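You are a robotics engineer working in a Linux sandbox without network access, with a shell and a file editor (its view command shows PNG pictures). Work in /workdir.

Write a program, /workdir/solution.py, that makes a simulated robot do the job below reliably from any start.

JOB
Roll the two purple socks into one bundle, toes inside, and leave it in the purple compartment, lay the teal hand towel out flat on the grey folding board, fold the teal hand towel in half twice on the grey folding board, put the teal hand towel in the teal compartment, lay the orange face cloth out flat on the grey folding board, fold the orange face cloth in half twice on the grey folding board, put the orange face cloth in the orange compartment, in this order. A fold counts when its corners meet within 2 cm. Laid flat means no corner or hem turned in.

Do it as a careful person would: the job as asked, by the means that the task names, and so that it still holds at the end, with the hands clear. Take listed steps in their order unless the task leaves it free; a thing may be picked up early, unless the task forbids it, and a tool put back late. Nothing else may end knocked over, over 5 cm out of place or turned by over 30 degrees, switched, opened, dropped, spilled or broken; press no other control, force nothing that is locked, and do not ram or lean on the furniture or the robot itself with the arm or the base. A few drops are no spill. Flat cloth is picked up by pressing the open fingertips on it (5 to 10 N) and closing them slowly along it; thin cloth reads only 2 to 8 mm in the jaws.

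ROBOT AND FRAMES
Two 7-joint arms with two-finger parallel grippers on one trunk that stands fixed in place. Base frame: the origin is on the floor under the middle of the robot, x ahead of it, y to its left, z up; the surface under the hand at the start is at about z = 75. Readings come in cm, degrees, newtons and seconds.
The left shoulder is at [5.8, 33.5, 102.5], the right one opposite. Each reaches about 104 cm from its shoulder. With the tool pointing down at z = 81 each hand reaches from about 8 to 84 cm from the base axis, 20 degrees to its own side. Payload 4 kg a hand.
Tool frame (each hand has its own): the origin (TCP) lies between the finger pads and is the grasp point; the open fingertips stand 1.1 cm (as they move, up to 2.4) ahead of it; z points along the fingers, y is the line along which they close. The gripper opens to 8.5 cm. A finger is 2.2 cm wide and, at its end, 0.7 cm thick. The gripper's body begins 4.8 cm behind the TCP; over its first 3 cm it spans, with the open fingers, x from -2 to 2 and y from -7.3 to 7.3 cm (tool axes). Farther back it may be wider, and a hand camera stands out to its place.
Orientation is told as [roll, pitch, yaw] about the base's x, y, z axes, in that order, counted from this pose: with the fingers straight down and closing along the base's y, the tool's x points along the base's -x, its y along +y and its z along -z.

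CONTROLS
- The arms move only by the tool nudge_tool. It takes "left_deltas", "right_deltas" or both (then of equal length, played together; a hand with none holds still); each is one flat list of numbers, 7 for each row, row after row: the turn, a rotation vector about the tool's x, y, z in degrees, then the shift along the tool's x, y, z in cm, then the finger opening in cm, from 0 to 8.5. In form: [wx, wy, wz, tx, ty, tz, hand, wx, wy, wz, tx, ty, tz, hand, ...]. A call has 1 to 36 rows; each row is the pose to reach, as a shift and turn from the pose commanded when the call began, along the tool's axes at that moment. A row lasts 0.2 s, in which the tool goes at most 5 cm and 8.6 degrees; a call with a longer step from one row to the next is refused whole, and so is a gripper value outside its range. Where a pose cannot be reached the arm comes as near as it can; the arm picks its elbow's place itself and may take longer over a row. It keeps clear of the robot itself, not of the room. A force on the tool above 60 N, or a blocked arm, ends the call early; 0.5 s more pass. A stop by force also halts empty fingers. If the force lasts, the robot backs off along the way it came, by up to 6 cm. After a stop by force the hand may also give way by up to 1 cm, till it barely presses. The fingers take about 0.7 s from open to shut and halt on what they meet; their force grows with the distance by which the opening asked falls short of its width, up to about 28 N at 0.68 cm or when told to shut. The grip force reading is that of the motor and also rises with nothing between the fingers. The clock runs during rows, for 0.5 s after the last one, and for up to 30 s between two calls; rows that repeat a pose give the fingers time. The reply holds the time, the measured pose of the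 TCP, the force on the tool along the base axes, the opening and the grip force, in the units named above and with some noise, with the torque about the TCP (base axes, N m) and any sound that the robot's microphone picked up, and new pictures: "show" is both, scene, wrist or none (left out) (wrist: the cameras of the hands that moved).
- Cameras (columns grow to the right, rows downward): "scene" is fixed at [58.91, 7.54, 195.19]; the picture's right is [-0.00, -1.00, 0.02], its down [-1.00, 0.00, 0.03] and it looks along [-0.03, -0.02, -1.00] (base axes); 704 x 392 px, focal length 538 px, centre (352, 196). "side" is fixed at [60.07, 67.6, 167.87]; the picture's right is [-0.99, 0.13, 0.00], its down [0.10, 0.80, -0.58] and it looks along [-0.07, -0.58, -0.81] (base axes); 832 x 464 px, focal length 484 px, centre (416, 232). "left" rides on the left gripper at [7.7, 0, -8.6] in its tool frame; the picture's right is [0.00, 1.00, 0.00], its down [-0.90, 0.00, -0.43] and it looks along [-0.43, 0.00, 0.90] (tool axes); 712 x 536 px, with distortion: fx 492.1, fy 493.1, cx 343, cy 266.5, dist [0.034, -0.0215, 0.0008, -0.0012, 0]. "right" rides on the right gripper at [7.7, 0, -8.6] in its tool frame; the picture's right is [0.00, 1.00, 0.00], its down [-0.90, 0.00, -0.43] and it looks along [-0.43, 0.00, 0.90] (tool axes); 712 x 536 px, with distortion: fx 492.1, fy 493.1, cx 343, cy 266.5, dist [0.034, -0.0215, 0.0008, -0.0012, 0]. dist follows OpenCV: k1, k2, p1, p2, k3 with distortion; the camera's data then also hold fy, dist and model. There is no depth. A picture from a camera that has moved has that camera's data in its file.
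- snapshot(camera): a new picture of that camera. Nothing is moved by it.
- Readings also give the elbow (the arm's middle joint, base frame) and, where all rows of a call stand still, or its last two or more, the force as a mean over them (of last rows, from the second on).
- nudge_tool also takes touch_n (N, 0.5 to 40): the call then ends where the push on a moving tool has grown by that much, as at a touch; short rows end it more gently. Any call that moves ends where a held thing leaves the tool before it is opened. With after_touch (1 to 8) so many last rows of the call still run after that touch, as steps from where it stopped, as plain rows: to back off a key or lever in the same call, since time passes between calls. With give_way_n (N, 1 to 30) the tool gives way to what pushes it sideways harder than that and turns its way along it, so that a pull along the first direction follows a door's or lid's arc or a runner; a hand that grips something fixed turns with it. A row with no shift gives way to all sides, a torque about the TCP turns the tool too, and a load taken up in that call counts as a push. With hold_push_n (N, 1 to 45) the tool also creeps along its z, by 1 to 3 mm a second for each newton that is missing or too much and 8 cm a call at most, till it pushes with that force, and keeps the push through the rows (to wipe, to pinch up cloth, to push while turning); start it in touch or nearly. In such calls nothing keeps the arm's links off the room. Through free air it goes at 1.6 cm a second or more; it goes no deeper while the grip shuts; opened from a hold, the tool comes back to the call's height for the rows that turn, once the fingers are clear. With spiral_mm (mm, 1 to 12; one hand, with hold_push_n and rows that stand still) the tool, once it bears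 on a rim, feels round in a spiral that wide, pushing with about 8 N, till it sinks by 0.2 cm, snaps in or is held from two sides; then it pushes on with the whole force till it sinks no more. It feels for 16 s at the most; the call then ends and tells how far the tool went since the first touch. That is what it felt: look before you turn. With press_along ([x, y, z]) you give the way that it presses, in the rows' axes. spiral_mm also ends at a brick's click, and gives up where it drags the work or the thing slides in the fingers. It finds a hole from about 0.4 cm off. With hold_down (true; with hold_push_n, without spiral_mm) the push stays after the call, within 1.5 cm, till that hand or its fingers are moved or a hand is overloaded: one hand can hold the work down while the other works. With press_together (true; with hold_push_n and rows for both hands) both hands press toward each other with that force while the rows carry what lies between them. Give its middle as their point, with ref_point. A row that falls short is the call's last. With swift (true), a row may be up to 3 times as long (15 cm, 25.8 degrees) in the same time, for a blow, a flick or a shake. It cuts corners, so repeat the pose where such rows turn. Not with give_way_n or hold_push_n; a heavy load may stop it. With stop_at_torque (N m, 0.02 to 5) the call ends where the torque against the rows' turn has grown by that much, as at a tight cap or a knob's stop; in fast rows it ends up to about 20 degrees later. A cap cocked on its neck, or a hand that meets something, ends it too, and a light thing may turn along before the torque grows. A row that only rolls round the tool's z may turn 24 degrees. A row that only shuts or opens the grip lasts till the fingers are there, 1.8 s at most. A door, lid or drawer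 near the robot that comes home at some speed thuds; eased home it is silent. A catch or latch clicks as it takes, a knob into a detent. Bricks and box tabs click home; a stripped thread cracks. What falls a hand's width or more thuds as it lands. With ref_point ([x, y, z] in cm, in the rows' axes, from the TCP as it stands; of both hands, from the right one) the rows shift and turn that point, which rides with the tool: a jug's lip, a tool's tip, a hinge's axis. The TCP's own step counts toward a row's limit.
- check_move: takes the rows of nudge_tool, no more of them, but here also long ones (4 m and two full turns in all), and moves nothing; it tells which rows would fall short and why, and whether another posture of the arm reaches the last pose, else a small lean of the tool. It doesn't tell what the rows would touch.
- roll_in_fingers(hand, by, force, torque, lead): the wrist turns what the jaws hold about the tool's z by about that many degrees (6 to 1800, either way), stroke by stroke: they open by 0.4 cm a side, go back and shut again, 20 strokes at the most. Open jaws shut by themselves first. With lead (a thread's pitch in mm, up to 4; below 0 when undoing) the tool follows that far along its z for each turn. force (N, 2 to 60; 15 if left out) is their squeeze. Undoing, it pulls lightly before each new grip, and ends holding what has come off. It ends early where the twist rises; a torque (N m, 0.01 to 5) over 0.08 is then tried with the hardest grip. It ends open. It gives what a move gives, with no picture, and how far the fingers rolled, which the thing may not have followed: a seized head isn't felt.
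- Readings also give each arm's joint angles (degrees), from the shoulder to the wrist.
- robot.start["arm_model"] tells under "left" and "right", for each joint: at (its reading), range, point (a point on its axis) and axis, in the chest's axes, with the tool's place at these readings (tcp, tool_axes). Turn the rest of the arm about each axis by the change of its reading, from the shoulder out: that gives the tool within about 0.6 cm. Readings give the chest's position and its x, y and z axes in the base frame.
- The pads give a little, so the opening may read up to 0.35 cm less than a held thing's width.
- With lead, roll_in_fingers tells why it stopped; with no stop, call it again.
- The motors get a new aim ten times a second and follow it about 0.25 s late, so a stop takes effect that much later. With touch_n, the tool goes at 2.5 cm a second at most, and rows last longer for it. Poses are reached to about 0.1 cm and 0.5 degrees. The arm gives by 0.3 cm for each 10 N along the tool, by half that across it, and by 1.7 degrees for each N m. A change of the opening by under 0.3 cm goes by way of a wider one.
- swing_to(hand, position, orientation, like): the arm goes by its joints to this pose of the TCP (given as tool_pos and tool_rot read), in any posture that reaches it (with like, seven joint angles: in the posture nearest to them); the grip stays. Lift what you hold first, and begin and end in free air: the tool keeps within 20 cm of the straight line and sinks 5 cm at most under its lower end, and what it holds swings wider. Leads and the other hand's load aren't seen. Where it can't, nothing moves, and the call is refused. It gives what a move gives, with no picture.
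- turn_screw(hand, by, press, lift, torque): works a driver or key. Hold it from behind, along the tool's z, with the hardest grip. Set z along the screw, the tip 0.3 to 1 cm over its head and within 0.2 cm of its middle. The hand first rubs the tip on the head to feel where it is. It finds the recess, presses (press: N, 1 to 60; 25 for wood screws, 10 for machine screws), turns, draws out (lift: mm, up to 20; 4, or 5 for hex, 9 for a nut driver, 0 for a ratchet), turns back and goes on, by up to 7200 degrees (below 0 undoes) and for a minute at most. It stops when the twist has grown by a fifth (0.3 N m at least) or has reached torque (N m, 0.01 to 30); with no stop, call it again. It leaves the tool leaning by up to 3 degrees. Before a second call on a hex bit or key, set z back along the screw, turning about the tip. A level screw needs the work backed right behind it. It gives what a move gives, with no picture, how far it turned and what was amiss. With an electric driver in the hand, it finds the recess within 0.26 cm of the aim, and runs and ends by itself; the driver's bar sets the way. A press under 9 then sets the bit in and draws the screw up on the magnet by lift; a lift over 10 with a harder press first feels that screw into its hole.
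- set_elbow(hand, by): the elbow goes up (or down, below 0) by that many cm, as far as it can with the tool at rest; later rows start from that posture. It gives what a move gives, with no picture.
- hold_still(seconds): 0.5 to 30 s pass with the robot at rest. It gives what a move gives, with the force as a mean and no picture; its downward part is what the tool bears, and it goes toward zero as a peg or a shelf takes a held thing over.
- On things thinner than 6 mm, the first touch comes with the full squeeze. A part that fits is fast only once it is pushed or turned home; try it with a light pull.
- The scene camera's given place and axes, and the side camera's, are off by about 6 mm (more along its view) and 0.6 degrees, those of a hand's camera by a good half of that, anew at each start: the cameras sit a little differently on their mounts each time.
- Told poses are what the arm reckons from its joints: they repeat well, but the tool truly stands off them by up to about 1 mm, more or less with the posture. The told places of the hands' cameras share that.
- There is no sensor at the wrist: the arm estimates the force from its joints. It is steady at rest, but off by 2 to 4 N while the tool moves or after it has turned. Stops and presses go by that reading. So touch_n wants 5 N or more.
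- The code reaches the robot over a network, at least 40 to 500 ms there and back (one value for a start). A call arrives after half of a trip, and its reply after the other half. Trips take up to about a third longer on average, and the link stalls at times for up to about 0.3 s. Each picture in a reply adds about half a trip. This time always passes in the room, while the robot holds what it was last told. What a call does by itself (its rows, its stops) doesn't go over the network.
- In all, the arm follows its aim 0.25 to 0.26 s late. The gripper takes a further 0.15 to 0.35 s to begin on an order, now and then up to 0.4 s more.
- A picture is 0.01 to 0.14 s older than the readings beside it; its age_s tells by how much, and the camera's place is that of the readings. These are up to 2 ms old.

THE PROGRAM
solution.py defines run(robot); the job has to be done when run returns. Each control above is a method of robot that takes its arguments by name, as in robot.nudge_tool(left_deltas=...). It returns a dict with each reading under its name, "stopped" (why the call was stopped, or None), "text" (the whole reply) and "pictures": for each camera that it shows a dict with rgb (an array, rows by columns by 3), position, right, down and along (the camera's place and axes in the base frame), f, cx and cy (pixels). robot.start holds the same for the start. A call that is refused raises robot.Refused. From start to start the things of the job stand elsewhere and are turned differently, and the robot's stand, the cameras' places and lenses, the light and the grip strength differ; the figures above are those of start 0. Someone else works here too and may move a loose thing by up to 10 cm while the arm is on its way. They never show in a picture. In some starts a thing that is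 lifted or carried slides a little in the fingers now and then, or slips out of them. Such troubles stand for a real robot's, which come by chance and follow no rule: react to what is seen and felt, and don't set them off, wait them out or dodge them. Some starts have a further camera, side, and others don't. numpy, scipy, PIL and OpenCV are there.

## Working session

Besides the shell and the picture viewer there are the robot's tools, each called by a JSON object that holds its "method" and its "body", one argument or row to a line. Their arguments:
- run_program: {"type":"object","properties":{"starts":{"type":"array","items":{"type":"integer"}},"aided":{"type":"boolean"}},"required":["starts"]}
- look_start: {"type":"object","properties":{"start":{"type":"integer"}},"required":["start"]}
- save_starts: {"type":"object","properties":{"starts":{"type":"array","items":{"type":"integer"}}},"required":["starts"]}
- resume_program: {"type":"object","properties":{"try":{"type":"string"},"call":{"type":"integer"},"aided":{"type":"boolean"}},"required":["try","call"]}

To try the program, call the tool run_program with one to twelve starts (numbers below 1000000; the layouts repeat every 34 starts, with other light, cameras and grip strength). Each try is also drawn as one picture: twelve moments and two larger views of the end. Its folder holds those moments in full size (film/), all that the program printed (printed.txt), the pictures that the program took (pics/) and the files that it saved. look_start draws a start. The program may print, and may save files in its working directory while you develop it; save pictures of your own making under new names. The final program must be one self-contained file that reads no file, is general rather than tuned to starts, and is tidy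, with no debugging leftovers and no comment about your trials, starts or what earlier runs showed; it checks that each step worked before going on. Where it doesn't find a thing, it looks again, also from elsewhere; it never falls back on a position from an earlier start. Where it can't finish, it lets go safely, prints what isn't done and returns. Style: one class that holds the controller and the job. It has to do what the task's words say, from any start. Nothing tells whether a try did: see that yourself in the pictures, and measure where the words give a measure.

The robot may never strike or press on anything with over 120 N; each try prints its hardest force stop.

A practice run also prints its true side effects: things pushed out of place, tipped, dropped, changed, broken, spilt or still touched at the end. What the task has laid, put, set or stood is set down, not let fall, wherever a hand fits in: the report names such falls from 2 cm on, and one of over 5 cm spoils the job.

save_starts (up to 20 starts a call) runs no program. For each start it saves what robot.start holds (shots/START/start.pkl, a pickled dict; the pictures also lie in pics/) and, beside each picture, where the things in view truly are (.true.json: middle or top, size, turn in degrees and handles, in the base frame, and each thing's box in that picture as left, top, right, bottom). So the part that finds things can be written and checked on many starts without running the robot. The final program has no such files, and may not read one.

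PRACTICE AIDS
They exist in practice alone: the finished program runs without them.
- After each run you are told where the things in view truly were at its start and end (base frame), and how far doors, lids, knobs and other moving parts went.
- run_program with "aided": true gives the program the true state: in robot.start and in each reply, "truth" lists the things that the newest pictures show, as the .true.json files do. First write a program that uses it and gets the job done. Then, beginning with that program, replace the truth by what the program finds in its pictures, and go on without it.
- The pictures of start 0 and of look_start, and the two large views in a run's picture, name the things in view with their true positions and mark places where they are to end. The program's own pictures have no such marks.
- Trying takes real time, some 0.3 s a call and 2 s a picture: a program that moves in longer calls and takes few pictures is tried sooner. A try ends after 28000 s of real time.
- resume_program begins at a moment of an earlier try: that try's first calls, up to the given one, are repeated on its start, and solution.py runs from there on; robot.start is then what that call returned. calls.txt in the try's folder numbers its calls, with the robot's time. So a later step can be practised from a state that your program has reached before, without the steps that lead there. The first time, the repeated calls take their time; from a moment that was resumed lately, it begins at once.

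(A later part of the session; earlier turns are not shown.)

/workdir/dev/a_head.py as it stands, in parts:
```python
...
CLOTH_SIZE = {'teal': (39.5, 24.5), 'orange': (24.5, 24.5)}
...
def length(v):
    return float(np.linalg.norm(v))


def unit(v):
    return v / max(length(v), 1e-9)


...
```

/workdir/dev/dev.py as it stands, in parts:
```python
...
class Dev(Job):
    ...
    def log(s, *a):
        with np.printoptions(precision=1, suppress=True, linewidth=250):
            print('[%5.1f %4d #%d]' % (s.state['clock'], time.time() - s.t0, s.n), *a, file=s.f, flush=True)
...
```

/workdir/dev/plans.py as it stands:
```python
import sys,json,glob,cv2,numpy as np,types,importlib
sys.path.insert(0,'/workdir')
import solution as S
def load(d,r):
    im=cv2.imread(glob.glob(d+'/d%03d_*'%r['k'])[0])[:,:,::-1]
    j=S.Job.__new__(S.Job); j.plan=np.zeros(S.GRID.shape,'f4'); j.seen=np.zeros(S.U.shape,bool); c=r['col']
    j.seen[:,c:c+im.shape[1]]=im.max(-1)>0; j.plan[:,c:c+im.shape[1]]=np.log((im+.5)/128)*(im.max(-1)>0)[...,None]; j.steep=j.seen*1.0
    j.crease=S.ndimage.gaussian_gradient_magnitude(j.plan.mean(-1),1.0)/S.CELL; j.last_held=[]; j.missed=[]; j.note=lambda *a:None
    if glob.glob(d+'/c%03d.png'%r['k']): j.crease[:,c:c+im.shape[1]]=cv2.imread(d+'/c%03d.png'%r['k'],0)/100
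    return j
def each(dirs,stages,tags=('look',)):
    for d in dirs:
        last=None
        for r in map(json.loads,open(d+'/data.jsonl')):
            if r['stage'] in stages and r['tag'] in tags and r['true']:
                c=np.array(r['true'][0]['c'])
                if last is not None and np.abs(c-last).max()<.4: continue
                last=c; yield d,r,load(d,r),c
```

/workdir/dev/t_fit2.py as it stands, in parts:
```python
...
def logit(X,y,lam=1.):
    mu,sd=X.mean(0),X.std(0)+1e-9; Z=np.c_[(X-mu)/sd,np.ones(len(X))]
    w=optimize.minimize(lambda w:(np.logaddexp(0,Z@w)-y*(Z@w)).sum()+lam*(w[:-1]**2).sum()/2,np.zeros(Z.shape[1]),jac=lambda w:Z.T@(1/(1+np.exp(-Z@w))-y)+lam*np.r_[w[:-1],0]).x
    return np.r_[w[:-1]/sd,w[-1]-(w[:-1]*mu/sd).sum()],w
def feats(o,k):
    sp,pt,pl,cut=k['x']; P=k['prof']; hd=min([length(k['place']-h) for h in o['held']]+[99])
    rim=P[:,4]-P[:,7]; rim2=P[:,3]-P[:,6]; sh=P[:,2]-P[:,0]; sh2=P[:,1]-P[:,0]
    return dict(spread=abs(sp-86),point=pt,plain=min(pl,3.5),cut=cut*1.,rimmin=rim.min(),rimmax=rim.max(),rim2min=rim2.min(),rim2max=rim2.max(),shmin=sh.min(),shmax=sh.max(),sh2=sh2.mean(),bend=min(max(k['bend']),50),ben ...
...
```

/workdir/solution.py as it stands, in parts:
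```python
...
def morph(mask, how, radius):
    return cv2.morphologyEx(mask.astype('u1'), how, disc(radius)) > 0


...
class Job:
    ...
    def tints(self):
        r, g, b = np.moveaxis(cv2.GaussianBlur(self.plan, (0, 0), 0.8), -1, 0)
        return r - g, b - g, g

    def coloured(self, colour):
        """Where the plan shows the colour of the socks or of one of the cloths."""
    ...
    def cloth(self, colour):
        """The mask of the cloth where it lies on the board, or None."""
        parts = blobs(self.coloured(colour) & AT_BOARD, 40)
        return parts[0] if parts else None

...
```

```bash
cd /workdir/dev; cat > t_fit3.py <<'E'
from t_fit2 import *
names=['spread','point','plain','cut','sh','out']
def cf(o,k):
    f=feats(o,k); f['sh']=(f['shmin']+f['shmax'])/2; return [f[n] for n in names]
X=np.array([cf(o,k) for o in D if o['open']<.88 for k in o['K']]); y=np.array([k['dist']<2 for o in D if o['open']<.88 for k in o['K']])*1.
w,z=logit(X,y); print(names,w.round(3).tolist())
S=[]
for o in D:
    long,short=CLOTH_SIZE[o['what']]; K=o['K']; teal=o['what']=='teal'
    if o['area']>.9*long*short: continue
    for k in K: k['odds']=np.array(cf(o,k))@w[:-1]+w[-1]; k['p']=1/(1+np.exp(-k['odds'])); k['held']=False
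    for h in o['held']:
        k=min(K,key=lambda k:length(k['place']-h)-3*k['p'])
        if length(k['place']-h)<7: k['held']=True
    two=len(o['held'])==2; diag=two and o['span']>(37.3 if teal else 23.0); rows=[]; lab=[]; kinds=[]
    for (a,b),p in o['pairs'].items():
        if a>b: continue
        A,B=K[a],K[b]; chord=B['place']-A['place']; span=length(chord); along=unit(chord)
        if length(chord+4.2*(B['inward']-A['inward']))<14: continue
        off=min(p['off'],o['pairs'][b,a]['off']); arc=min(p['arc'],o['pairs'][b,a]['arc'])
        al=[np.degrees(np.arccos(max(h@along*s for h in k['hems']).clip(-1,1))) for k,s in ((A,1),(B,-1))]
        nh=A['held']+B['held']; far=sum(min(o['ur'][1]-k['place'][0],12) for k in (A,B))*two
        f=dict(logp=np.log(A['p'])+np.log(B['p']),covered=p['covered'],short=max(long-span-3,0)/long,over=min(max(span-long-.5,0),3),straight=(off<2.5)*1.,off=min(off,8),align=min(al[0],45)+min(al[1],45),alignmax=min(max(al),45),
               held1=(nh==1)*two*1.,held2=(nh==2)*1.,diag1=diag*(nh==1)*1.,diag2=diag*(nh==2)*1.,trail1=(not two)*nh*1.,far=far,farnd=far*(not diag),across=along[1]**2*two,arc=min(abs(arc-long),15),isshort=teal*(abs(span-short)<2.5)*1.)
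        ok=max(A['dist'],B['dist'])<3 and A['id']!=B['id']; kind='x' if not ok else 'diag' if (A['id']-B['id'])%2==0 else 'long' if not teal or {A['id'],B['id']} in ({0,3},{1,2}) else 'short'
        if not ok and min(A['dist'],B['dist'])<3: kind='one'
        rows.append(f); lab.append(kind=='long' and nh<2); kinds.append(kind+('H' if nh==2 else ''))
    if rows: S.append((rows,np.array(lab),kinds,hash(o['d'])%5,o))
print(len(S),'with good pair',np.mean([s[1].any() for s in S]))
def fit(S,N):
    T=[(np.array([[r[n] for n in N] for r in s[0]]),s[1]) for s in S if s[1].any()]; sd=np.vstack([t[0] for t in T]).std(0)+1e-9
    def loss(w):
        L=.3*w@w; g=.6*w
        for X,y in T:
            X=X/sd; z=X@w; e=np.exp(z-z.max()); L-=np.log(e[y].sum()/e.sum()); g=g-(e[y]@X[y]/e[y].sum()-e@X/e.sum())
        return L,g
    return optimize.minimize(loss,np.zeros(len(N)),jac=True).x/sd
def cv(N,show=False):
    L=[];hit=[];ks=[]
    for i in range(5):
        w=fit([s for s in S if s[3]!=i],N)
        for s in S:
            if s[3]!=i: continue
            z=np.array([[r[n] for n in N] for r in s[0]])@w; e=np.exp(z-z.max()); ks.append(s[2][z.argmax()])
            if s[1].any(): L.append(-np.log(e[s[1]].sum()/e.sum())); hit.append(s[1][z.argmax()])
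    if show: print({k:ks.count(k) for k in set(ks)})
    return round(np.mean(L),3),round(np.mean(hit),3)
if __name__=='__main__':
  N=['logp','held2']; print(cv(N))
  for _ in range(8):
    r=sorted((cv(N+[n]),n) for n in S[0][0][0] if n not in N); print([(n,*map(float,a)) for a,n in r[:4]]); N.append(r[0][1])
  print(dict(zip(N,fit(S,N).round(2).tolist()))); cv(N,True)
E
time python t_fit3.py
```

```text
['spread', 'point', 'plain', 'cut', 'sh', 'out'] [-0.011, -0.035, 0.561, -1.309, -3.578, 5.526, 0.864]
182 with good pair 0.7197802197802198
(np.float64(1.331), np.float64(0.458))
[('arc', 1.014, 0.702), ('over', 1.118, 0.573), ('farnd', 1.204, 0.557), ('align', 1.217, 0.511)]
[('over', 0.933, 0.733), ('align', 0.981, 0.725), ('far', 0.987, 0.702), ('covered', 0.988, 0.687)]
[('across', 0.904, 0.733), ('align', 0.912, 0.725), ('farnd', 0.918, 0.725), ('far', 0.92, 0.718)]
[('align', 0.874, 0.702), ('farnd', 0.88, 0.71), ('far', 0.891, 0.71), ('alignmax', 0.893, 0.725)]
[('farnd', 0.857, 0.71), ('far', 0.859, 0.718), ('isshort', 0.861, 0.71), ('diag1', 0.87, 0.702)]
[('isshort', 0.841, 0.71), ('held1', 0.848, 0.71), ('diag1', 0.851, 0.718), ('short', 0.856, 0.71)]
[('held1', 0.836, 0.718), ('diag1', 0.837, 0.725), ('diag2', 0.841, 0.71), ('trail1', 0.843, 0.702)]
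[('diag2', 0.836, 0.718), ('diag1', 0.837, 0.718), ('trail1', 0.838, 0.718), ('far', 0.84, 0.718)]
{'logp': 0.75, 'held2': -4.7, 'arc': -0.12, 'over': -2.21, 'across': 2.97, 'align': -0.02, 'farnd': -0.11, 'isshort': -1.08, 'held1': 0.65, 'diag2': -0.14}
{'short': 3, 'diag': 19, 'long': 94, 'x': 10, 'one': 56}
real	0m39.350s
user	0m39.384s
sys	0m0.104s
```

```bash
cd /workdir/dev; python - <<'E'
s=open('t_fit3.py').read()
s=s.replace("isshort=teal","arcs=min(max(long-arc,0),15),arcl=min(max(arc-long,0),15),arc6=min(abs(arc-long+1),6),arcsp=min(abs(arc-long+1),abs(span-long+2)+2,12),spanfit=min(abs(span-long+2),8),slack=min(arc-span,12),over1=min(max(span-long,0),2),plainf=sum(min(k['plain'],6) for k in (A,B)),held2d=(nh==2)*1.,minp=np.log(min(A['p'],B['p'])),sump=A['p']+B['p'],isshort=teal")
s=s.replace("N=['logp','held2']","N=['logp','held2','over']").replace('range(8)','range(7)')
open('t_fit3.py','w').write(s)
E
python t_fit3.py
```

```text
['spread', 'point', 'plain', 'cut', 'sh', 'out'] [-0.011, -0.035, 0.561, -1.309, -3.578, 5.526, 0.864]
182 with good pair 0.7197802197802198
(np.float64(1.145), np.float64(0.573))
[('arc', 0.958, 0.718), ('arcsp', 0.984, 0.718), ('arc6', 0.997, 0.672), ('short', 1.023, 0.656)]
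[('sump', 0.867, 0.733), ('align', 0.921, 0.718), ('plainf', 0.922, 0.664), ('across', 0.924, 0.725)]
[('across', 0.836, 0.71), ('align', 0.838, 0.733), ('over1', 0.852, 0.733), ('isshort', 0.853, 0.74)]
[('align', 0.801, 0.748), ('over1', 0.818, 0.71), ('diag1', 0.818, 0.718), ('alignmax', 0.822, 0.733)]
[('over1', 0.778, 0.756), ('isshort', 0.788, 0.733), ('minp', 0.791, 0.748), ('diag1', 0.793, 0.74)]
[('isshort', 0.763, 0.748), ('minp', 0.767, 0.756), ('diag1', 0.768, 0.748), ('held2d', 0.774, 0.756)]
[('minp', 0.755, 0.748), ('diag1', 0.755, 0.756), ('plainf', 0.759, 0.733), ('held2d', 0.76, 0.748)]
{'logp': 0.28, 'held2': -6.47, 'over': -0.47, 'arc': -0.14, 'sump': 3.86, 'across': 2.3, 'align': -0.03, 'over1': -2.61, 'isshort': -0.94, 'minp': -0.76}
{'diag': 24, 'one': 46, 'short': 3, 'long': 98, 'x': 11}
```

```bash
cd /workdir/dev; cat > t_bin.py <<'E'
from plans import *
from solution import *
import re
ims=[]
for d in sorted(glob.glob('/workdir/runs/0[01][0789]_start*')):
    R=[r for r in map(json.loads,open(d+'/data.jsonl')) if 'col' in r]
    for i,r in enumerate(R):
        if r['stage']!='stow' or r['tag']!='at' or not r['true'] or np.array(r['true'][0]['c'])[:,1].max()>-24: continue
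        col=r['what']; sat=lambda j:(lambda a,b,l:(-a if col=='teal' else a-b,l))(*j.tints())
        p=load(d,R[i-1]); m=p.cloth(col); s,l=sat(p); ref=np.median(s[m]),np.median(l[m])
        j=load(d,r); s,l=sat(j); c=j.coloured(col)&(V<-24)
        h,e=np.histogram(s[c],np.arange(.2,.8,.03) if col=='teal' else np.arange(.8,1.6,.04)); print(d[-11:],col,np.round(ref,2),(h//300).tolist())
        mask=morph(c&(s<ref[0]*1.17),cv2.MORPH_OPEN,.4)
        im=np.clip(np.exp(j.plan)*170,0,255).astype('u1')[...,::-1].copy(); im[mask&~morph(mask,cv2.MORPH_ERODE,.2)]=(0,255,255); ims.append(cv2.resize(im[40:460,820:1240],(260,260),interpolation=cv2.INTER_AREA))
while len(ims)%6: ims.append(ims[0]*0)
cv2.imwrite('/workdir/pics/m.jpg',np.vstack([np.hstack(ims[i:i+6]) for i in range(0,len(ims),6)]))
E
python t_bin.py
```

```text
/007_start1 teal [0.42 0.  ] [1, 2, 17, 1, 2, 3, 6, 22, 51, 8, 11, 11, 1, 0, 0, 0, 0, 0, 0, 0]
007_start10 teal [ 0.43 -0.05] [1, 4, 13, 2, 3, 3, 8, 53, 17, 7, 11, 10, 0, 0, 0, 0, 0, 0, 0, 0]
007_start19 teal [0.43 0.  ] [1, 5, 12, 2, 2, 3, 8, 62, 22, 9, 10, 10, 0, 0, 0, 0, 0, 0, 0, 0]
008_start12 orange [ 0.97 -0.27] [1, 2, 4, 35, 14, 4, 3, 4, 5, 7, 4, 1, 0, 0, 0, 0, 0, 0, 0]
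008_start14 orange [ 0.95 -0.13] [2, 3, 8, 32, 8, 3, 2, 4, 8, 7, 2, 0, 0, 0, 0, 0, 0, 0, 0]
008_start15 teal [ 0.44 -0.04] [0, 1, 2, 2, 2, 3, 6, 27, 49, 11, 13, 13, 1, 0, 0, 0, 0, 0, 0, 0]
008_start15 orange [ 0.99 -0.14] [1, 1, 2, 3, 26, 19, 4, 3, 3, 3, 5, 6, 2, 1, 1, 0, 0, 0, 0]
008_start18 orange [ 0.95 -0.21] [1, 2, 3, 31, 17, 2, 3, 6, 5, 7, 3, 2, 1, 0, 0, 0, 0, 0, 0]
008_start19 teal [ 0.43 -0.11] [1, 1, 1, 1, 2, 3, 5, 37, 45, 12, 10, 12, 5, 0, 0, 0, 0, 0, 0, 0]
008_start28 orange [ 0.99 -0.23] [1, 2, 2, 5, 40, 8, 3, 2, 6, 5, 4, 1, 0, 0, 0, 0, 0, 0, 0]
008_start28 teal [ 0.44 -0.19] [0, 1, 1, 1, 2, 2, 7, 31, 44, 8, 13, 17, 9, 0, 0, 0, 0, 0, 0, 0]
009_start25 teal [ 0.43 -0.02] [1, 2, 17, 2, 2, 3, 6, 28, 37, 8, 12, 17, 16, 0, 0, 0, 0, 0, 0, 0]
010_start18 orange [0.95 0.02] [2, 4, 8, 31, 5, 2, 4, 6, 6, 11, 4, 1, 1, 1, 0, 0, 0, 0, 0]
```

View /workdir/pics/m.jpg

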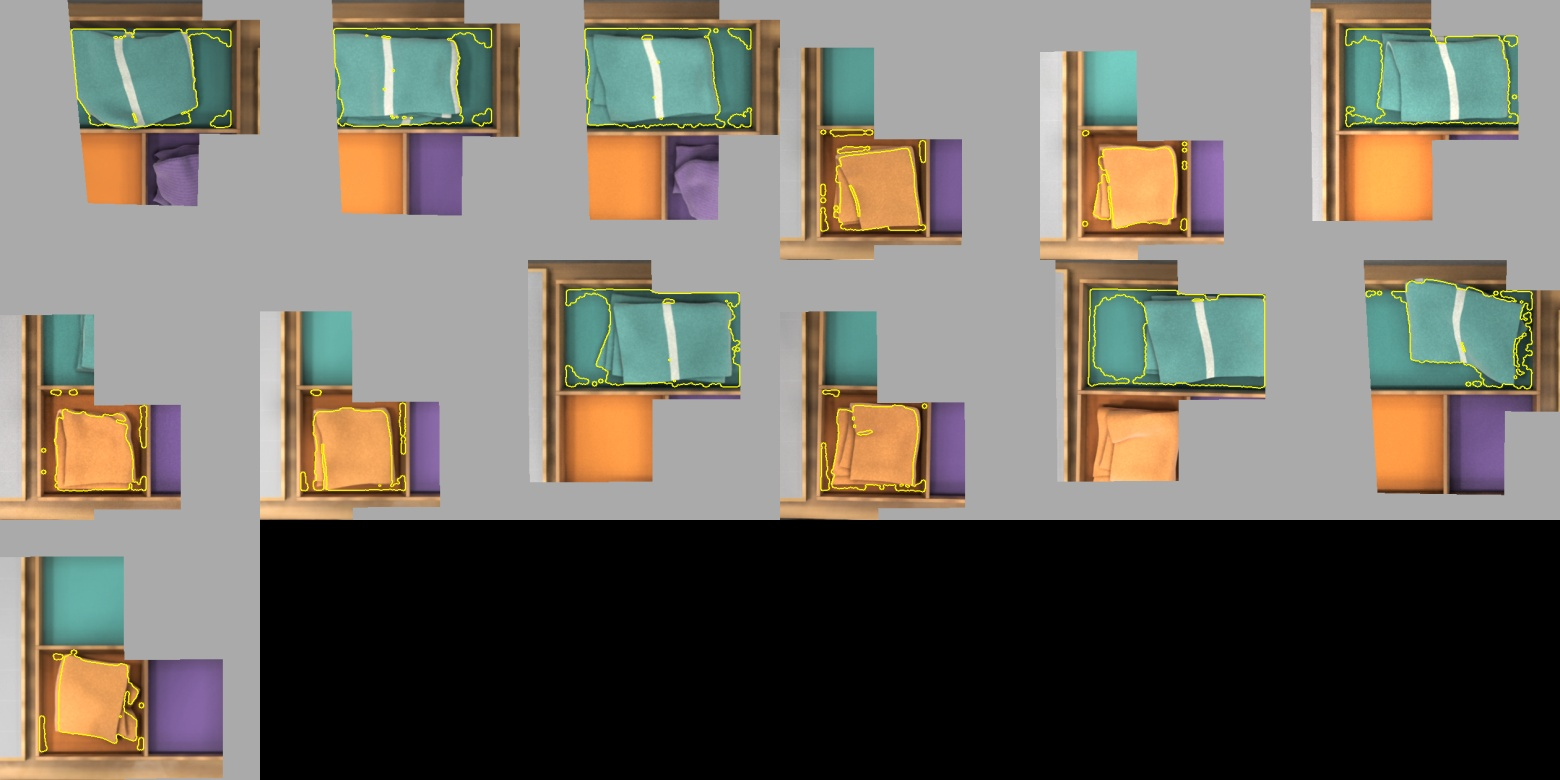

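```bash
cd /workdir/dev; wc -l *.py build.sh; cat build.sh; cat a_head.py b_arm.py
```

```text
   137 a_head.py
    11 ana.py
    19 ana2.py
   192 b_arm.py
   265 c_see.py
    13 crop.py
    15 crop2.py
   114 d_socks.py
    71 dev.py
    29 e5.py
    44 e6.py
    34 e7.py
   209 e_cloth.py
   139 f_fold.py
    45 fake.py
    13 mk_table.py
    13 mont.py
    14 pinches.py
    18 plans.py
    15 sheet.py
    19 sheet2.py
    16 t_bin.py
    26 t_choice.py
    25 t_corner.py
    12 t_corner2.py
    18 t_corner3.py
    16 t_fake.py
    27 t_fit.py
    22 t_fit2.py
    52 t_fit3.py
    18 t_pair.py
    22 t_set.py
    13 t_spot.py
    31 t_top.py
     1 table.py
    11 truth.py
    43 v1.py
    22 v2.py
     2 build.sh
  1806 total
#!/bin/bash
cd /workdir/dev; cat a_head.py b_arm.py c_see.py d_socks.py e_cloth.py f_fold.py $( [ -f g_job.py ] && echo g_job.py ) dev.py $@ > ../solution.py
"""Roll a pair of socks, fold two cloths and sort all three into their compartments.

All places are in the folding board's frame: the origin on the middle of its top,
u away from the robot, v to the left, z up, in cm.
"""
import re

import cv2
import numpy as np
from scipy import ndimage, optimize
from scipy.spatial.transform import Rotation

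HANDS = ('left', 'right')
SIDE = {'left': 1, 'right': -1}
OPEN = 8.5
UP = np.array([0.0, 0.0, 1.0])
DOWN = np.diag([-1.0, 1.0, -1.0])
CAMERA = np.array([7.7, 0.0, -8.6])
CAMERA_AIM = np.array([-0.43, 0.0, 0.903])
POSTURE = (0, 35, -20, 80, 0, 70)

MAT = (18.5, 21.45)
BACK = 19.6
FLOOR = -0.7
CLOTH_SIZE = {'teal': (39.5, 24.5), 'orange': (24.5, 24.5)}
HAND_HULL = ((0, 5.0, -6, 1.5), (0, -5.0, -6, 1.5), (7.7, 0, -9, 3.5), (0, 0, -14, 5.0), (0, 0, -31, 6.5))

CELL = 0.1
U, V = np.meshgrid(np.arange(24, -26, -CELL), np.arange(64, -64, -CELL), indexing='ij')
GRID = np.stack([U, V, 0 * U], -1)
ON_MAT = (np.abs(U) < MAT[0] - 0.6) & (np.abs(V) < MAT[1] - 0.6)
AT_BOARD = (np.abs(U) < MAT[0] + 5.5) & (np.abs(V) < MAT[1] + 3)


class GaveUp(Exception):
    pass


def vec(*values):
    return np.array(values, float)


def at(point, z):
    return vec(point[0], point[1], z)


def length(v):
    return float(np.linalg.norm(v))


def unit(v):
    return v / max(length(v), 1e-9)


def way(degrees):
    return vec(np.cos(np.radians(degrees)), np.sin(np.radians(degrees)), 0)


def heading(v):
    return float(np.degrees(np.arctan2(v[1], v[0])))


def wrap(degrees, around=0.0, period=360.0):
    return (degrees - around + period / 2) % period - period / 2 + around


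def turn(axis, degrees):
    return Rotation.from_rotvec(unit(axis) * np.radians(degrees)).as_matrix()


def tilt(toward, degrees):
    """The turn that makes downward fingers point toward a heading."""
    return turn(way(toward - 90), degrees)


def attitude(yaw, lean=0.0, toward=0.0):
    return tilt(toward, lean) @ turn(UP, yaw) @ DOWN


def angle_between(a, b):
    return float(np.degrees(Rotation.from_matrix(a.T @ b).magnitude()))


def tip_ahead(opening):
    return 2.4 - 1.3 * (opening / OPEN) ** 2


def over(tip, axes, opening):
    """The TCP that puts the fingertips' middle over tip and their lowest edge at its height."""
    low = 1.0 * abs(axes[2, 0]) + (opening / 2 + 0.6) * abs(axes[2, 1])
    return tip + low * UP - tip_ahead(opening) * axes[:, 2]


def cell(points):
    """The plan's rows and columns at these points."""
    return tuple(np.clip(np.round((GRID[0, 0, k] - points[..., k]) / CELL).astype(int), 0, U.shape[k] - 1) for k in (0, 1))


def disc(radius):
    size = 2 * round(radius / CELL) + 1
    return cv2.getStructuringElement(cv2.MORPH_ELLIPSE, (size, size))


def morph(mask, how, radius):
    return cv2.morphologyEx(mask.astype('u1'), how, disc(radius)) > 0


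def area(mask):
    return float(mask.sum()) * CELL ** 2


def blobs(mask, least):
    """The mask's connected parts of at least that area, holes filled, the largest first."""
    labels, count = ndimage.label(mask)
    sizes = np.bincount(labels.ravel(), minlength=count + 1)[1:] * CELL ** 2
    return [ndimage.binary_fill_holes(labels == k + 1) for k in np.argsort(-sizes) if sizes[k] >= least]


def resample(line, step):
    run = np.r_[0, np.cumsum(np.linalg.norm(np.diff(line, axis=0), axis=1))]
    return np.stack([np.interp(np.arange(0, run[-1], step), run, column) for column in line.T], -1)


def outline(mask):
    """The mask's rim, anticlockwise, one point a millimetre."""
    rim = max(cv2.findContours(mask.astype('u1'), cv2.RETR_EXTERNAL, cv2.CHAIN_APPROX_NONE)[0], key=len)[:, 0]
    rim = ndimage.gaussian_filter1d(GRID[rim[:, 1], rim[:, 0]], 1.5, axis=0, mode='wrap')
    rim = resample(np.vstack([rim, rim[:1]]), 0.1)
    return rim if np.cross(rim, np.roll(rim, -1, 0))[:, 2].sum() > 0 else rim[::-1]


def box(mask):
    """The corners of a roughly oblong mask: near left, near right, far right, far left."""
    rim = outline(mask)
    yaw = wrap(cv2.minAreaRect(rim[:, :2].astype('f4'))[2], 0, 90)
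    return np.array([rim[np.argmax(rim @ way(yaw + a))] + 0.15 * way(yaw + a) for a in (135, 225, 315, 45)])


class Job:
    def __init__(self, robot):
        self.robot = robot
        self.state = dict(robot.start)
        self.grip = {hand: OPEN for hand in HANDS}
        self.origin, self.axes = np.zeros(3), np.eye(3)
        self.mount = {hand: np.zeros(6) for hand in HANDS}
        self.white = {}
        self.bins = {}
        self.last_held, self.missed, self.lays = [], [], 0

    # Arms

    def pos(self, hand):
        return self.axes.T @ (vec(*self.state[hand + '_tool_pos']) - self.origin)

    def rot(self, hand):
        told = Rotation.from_euler('xyz', self.state[hand + '_tool_rot'], degrees=True)
        return self.axes.T @ told.as_matrix() @ DOWN

    def tip(self, hand):
        return self.pos(hand) + tip_ahead(self.grip[hand]) * self.rot(hand)[:, 2]

    def holds(self, hand):
        return self.grip[hand] == 0 and self.state[hand + '_opening'] > 0.09

    def local(self, *point):
        return self.axes.T @ (vec(*point) - self.origin)

    def shoulder(self, hand):
        return self.local(6.0, 33.5 * SIDE[hand], 102.5)

    def nearer_hand(self, *points):
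        return min(HANDS, key=lambda hand: max(length(p - self.shoulder(hand)) for p in points))

    def wrist_yaw(self, hand, yaw, period=360.0):
        """The yaw that equals this one and lies in the middle of what the wrist can turn."""
        middle = 150 if period == 360 else 75
        return wrap(yaw, middle * SIDE[hand] - heading(self.axes[:, 0]), period)

    def reaches(self, hand, point, axes):
        """Whether the arm gets there: elbow up, wrist neither straight nor at its stop, hand clear of the wall."""
        if any(point[0] + axes[0] @ ball[:3] + ball[3] > BACK for ball in HAND_HULL):
            return False
        arm = point - 31.0 * axes[:, 2] - self.shoulder(hand)
        span = length(arm)
        if not 30 < span < 71.5 or length(arm - 42 * UP) < 37:
            return False
        along = arm / span
        rise = unit(UP - along * along[2])
        bend = np.arccos((span ** 2 + 31.4 ** 2 - 42.1 ** 2) / (2 * span * 31.4))
        forearm = along * np.cos(bend) - rise * np.sin(bend)
        beneath = -along * np.sin(bend) - rise * np.cos(bend)
        return forearm @ axes[:, 2] > -0.3 and beneath @ axes[:, 2] > 0.2

    def fit(self, hand, tip, axes, opening=0.0):
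        """A pose with the fingertips at tip, leaning only as far from axes as the arm's reach demands."""
        outward = heading(tip - self.shoulder(hand))
        for lean in range(0, 64, 2):
            leans = [turn(axes[:, 1], s * lean) for s in (1, -1)] + [tilt(outward, s * max(lean - 8, 0)) for s in (1, -1)]
            for option in leans:
                pose = over(tip, option @ axes, opening), option @ axes
                if self.reaches(hand, *pose):
                    return pose
        axes = tilt(outward, 50) @ axes
        return over(tip, axes, opening), axes

    def call(self, name, **args):
        reply = getattr(self.robot, name)(**args)
        self.state.update(reply, pictures=reply.get('pictures') or {})
        return reply

    def move(self, paths, step=4.6, spin=8.2, show=None, retries=3, **options):
        """Take the hands through their waypoints (position, axes, opening; None or nothing keeps one)."""
        now = {h: (self.pos(h), self.rot(h), self.grip[h]) for h in paths}
        base, rows = dict(now), {h: [] for h in paths}
        for k in range(max(map(len, paths.values()))):
            goal, count = {}, 1
            for h, path in paths.items():
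                given = (tuple(path[k]) if k < len(path) else ()) + (None,) * 3
                goal[h] = tuple(old if new is None else new for old, new in zip(now[h], given))
                count = max(count, length(goal[h][0] - now[h][0]) / step, angle_between(now[h][1], goal[h][1]) / spin)
            count = int(np.ceil(count - 1e-6))
            for h in paths:
                (p0, r0, g0), (p1, r1, g1) = now[h], goal[h]
                swing = Rotation.from_matrix(r0.T @ r1).as_rotvec()
                for f in np.arange(1, count + 1) / count:
                    rows[h].append((p0 + f * (p1 - p0), r0 @ Rotation.from_rotvec(f * swing).as_matrix(), g0 + f * (g1 - g0)))
            now = goal
        total, first = len(next(iter(rows.values()))), 0
        while first < total:
            last = first + 1
            while last < min(total, first + 36) and all(angle_between(base[h][1], rows[h][last][1]) < 170 for h in paths):
                last += 1
            args = dict(options, show=show) if show and last == total else dict(options)
            for h in paths:
                p0, r0, _ = base[h]
                flat = []
                for p, r, g in rows[h][first:last]:
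                    flat += [*Rotation.from_matrix(r0.T @ r).as_rotvec(degrees=True), *(r0.T @ (p - p0)), np.clip(g, 0, OPEN)]
                args[h + '_deltas'] = [round(float(x), 4) for x in flat]
                base[h] = rows[h][last - 1]
                self.grip[h] = base[h][2]
            stopped = self.call('nudge_tool', **args)['stopped']
            if stopped:
                row = re.search(r'row (\d+)', stopped)
                done = min(first + int(row.group(1)), last) - 1 if row else first
                for h in paths:
                    self.grip[h] = rows[h][done][2]
                if 'left the tool' not in stopped or not retries:
                    return False
                rest = {h: rows[h][done:] for h in paths}
                if 'hold_push_n' in options:
                    rest = {h: [(at(p, self.pos(h)[2]), r, g) for p, r, g in rest[h]] for h in paths}
                return self.move(rest, step * 1.02, spin * 1.02, show, retries - 1, **options)
            if any(length(self.pos(h) - base[h][0]) > 2.5 for h in paths):
                return False
            first = last
        return True

    def swing(self, hand, point, axes):
        """Go by the joints to a pose, in the posture that leaves the arm the most room."""
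        world = self.axes @ axes
        yaw = wrap(heading(world[:, 1]) - 90, 150 * SIDE[hand])
        try:
            self.call('swing_to', hand=hand, position=(self.axes @ point + self.origin).tolist(),
                      orientation=Rotation.from_matrix(world @ DOWN).as_euler('xyz', degrees=True).tolist(),
                      like=[*POSTURE, 150 - yaw * SIDE[hand]])
        except self.robot.Refused:
            return False
        return True

    def wound_up(self, hand):
        joints = self.state[hand + '_joint angles']
        yaw = wrap(heading((self.axes @ self.rot(hand))[:, 1]) - 90, 150 * SIDE[hand])
        return (abs(joints[2] - POSTURE[2]) > 55 or abs(joints[4]) > 80 or joints[5] < 0
                or abs(joints[6] + yaw * SIDE[hand] - 150) > 130)

    def travel(self, poses, clear=11.0, show=None):
        """Bring empty hands to these poses (position, axes, opening), passing well above the table."""
        paths = {}
        for h, (point, axes, opening) in poses.items():
            here, held = self.pos(h), self.rot(h)
            start, end = at(here, max(here[2], clear)), at(point, max(point[2], clear))
            yaws = [self.wrist_yaw(h, heading(r[:, 1]) - 90) for r in (held, axes)]
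            half = (yaws[1] - yaws[0]) / 2
            one, other = turn(UP, half) @ held, turn(UP, -half) @ axes
            upright = Rotation.from_matrix([one, other]).mean().as_matrix()
            aim = unit(held[:, 2] + axes[:, 2])
            normal = np.cross(upright[:, 2], aim)
            midway = turn(normal + 1e-9, np.degrees(np.arcsin(min(length(normal), 1)))) @ upright
            paths[h] = [(start,), ((start + end) / 2, midway, opening), (end, axes), (point,), ()]
        arrived = self.move(paths, step=9, spin=17, swift=True, show=show)
        astray = [h for h in poses if self.wound_up(h) or length(self.pos(h) - poses[h][0]) > 1
                  or angle_between(self.rot(h), poses[h][1]) > 4]
        if astray or not arrived:
            for h in astray:
                if self.pos(h)[2] < clear + 4:
                    self.move({h: [(at(self.pos(h), clear + 4),)]})
                self.swing(h, at(poses[h][0], max(poses[h][0][2], clear + 4)), poses[h][1])
            arrived = self.move({h: [poses[h], ()] for h in poses}, show=show)
        return arrived

    def pinch(self, grips, watch=None, push=7.5):
        """Press the open fingertips on cloth and close them; grips: tip, axes, opening and a shift while closing.

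        With watch (colour, mask) it first looks whether the thing still lies as it was seen.
        """
        poses = {h: self.fit(h, tip, axes, width) for h, (tip, axes, width, _) in grips.items()}
        if not self.travel({h: (p + 7 * UP, r, grips[h][2]) for h, (p, r) in poses.items()}, show='wrist' if watch else None):
            return False
        if watch and self.moved(list(grips), *watch):
            return False
        if not self.move({h: [(p + 2 * UP,), (p + 0.9 * UP,), (p + 0.3 * UP,)] for h, (p, r) in poses.items()}, step=3):
            return False
        paths = {}
        for h, (_, _, width, shift) in grips.items():
            closing = [(self.pos(h) + f * shift, None, (1 - f) * width) for f in np.arange(1, 8) / 7]
            paths[h] = [()] * 4 + closing + [()] * 2
        self.move(paths, hold_push_n=push, show='wrist')
        return all(self.holds(h) for h in grips)

    def let_go(self, hands, width=3.0, shift=0 * UP, away=0 * UP):
        """Open while shifting, slide off and rise."""
        paths = {}
        for h in hands:
            p = self.pos(h) + shift
            paths[h] = [(p - shift / 2, None, width / 2), (p, None, width), (), (), (p + away + 0.6 * UP,), (p + 1.2 * away + 3 * UP,),
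                        (p + 1.2 * away + 6 * UP,)]
        self.move(paths, step=3)
```

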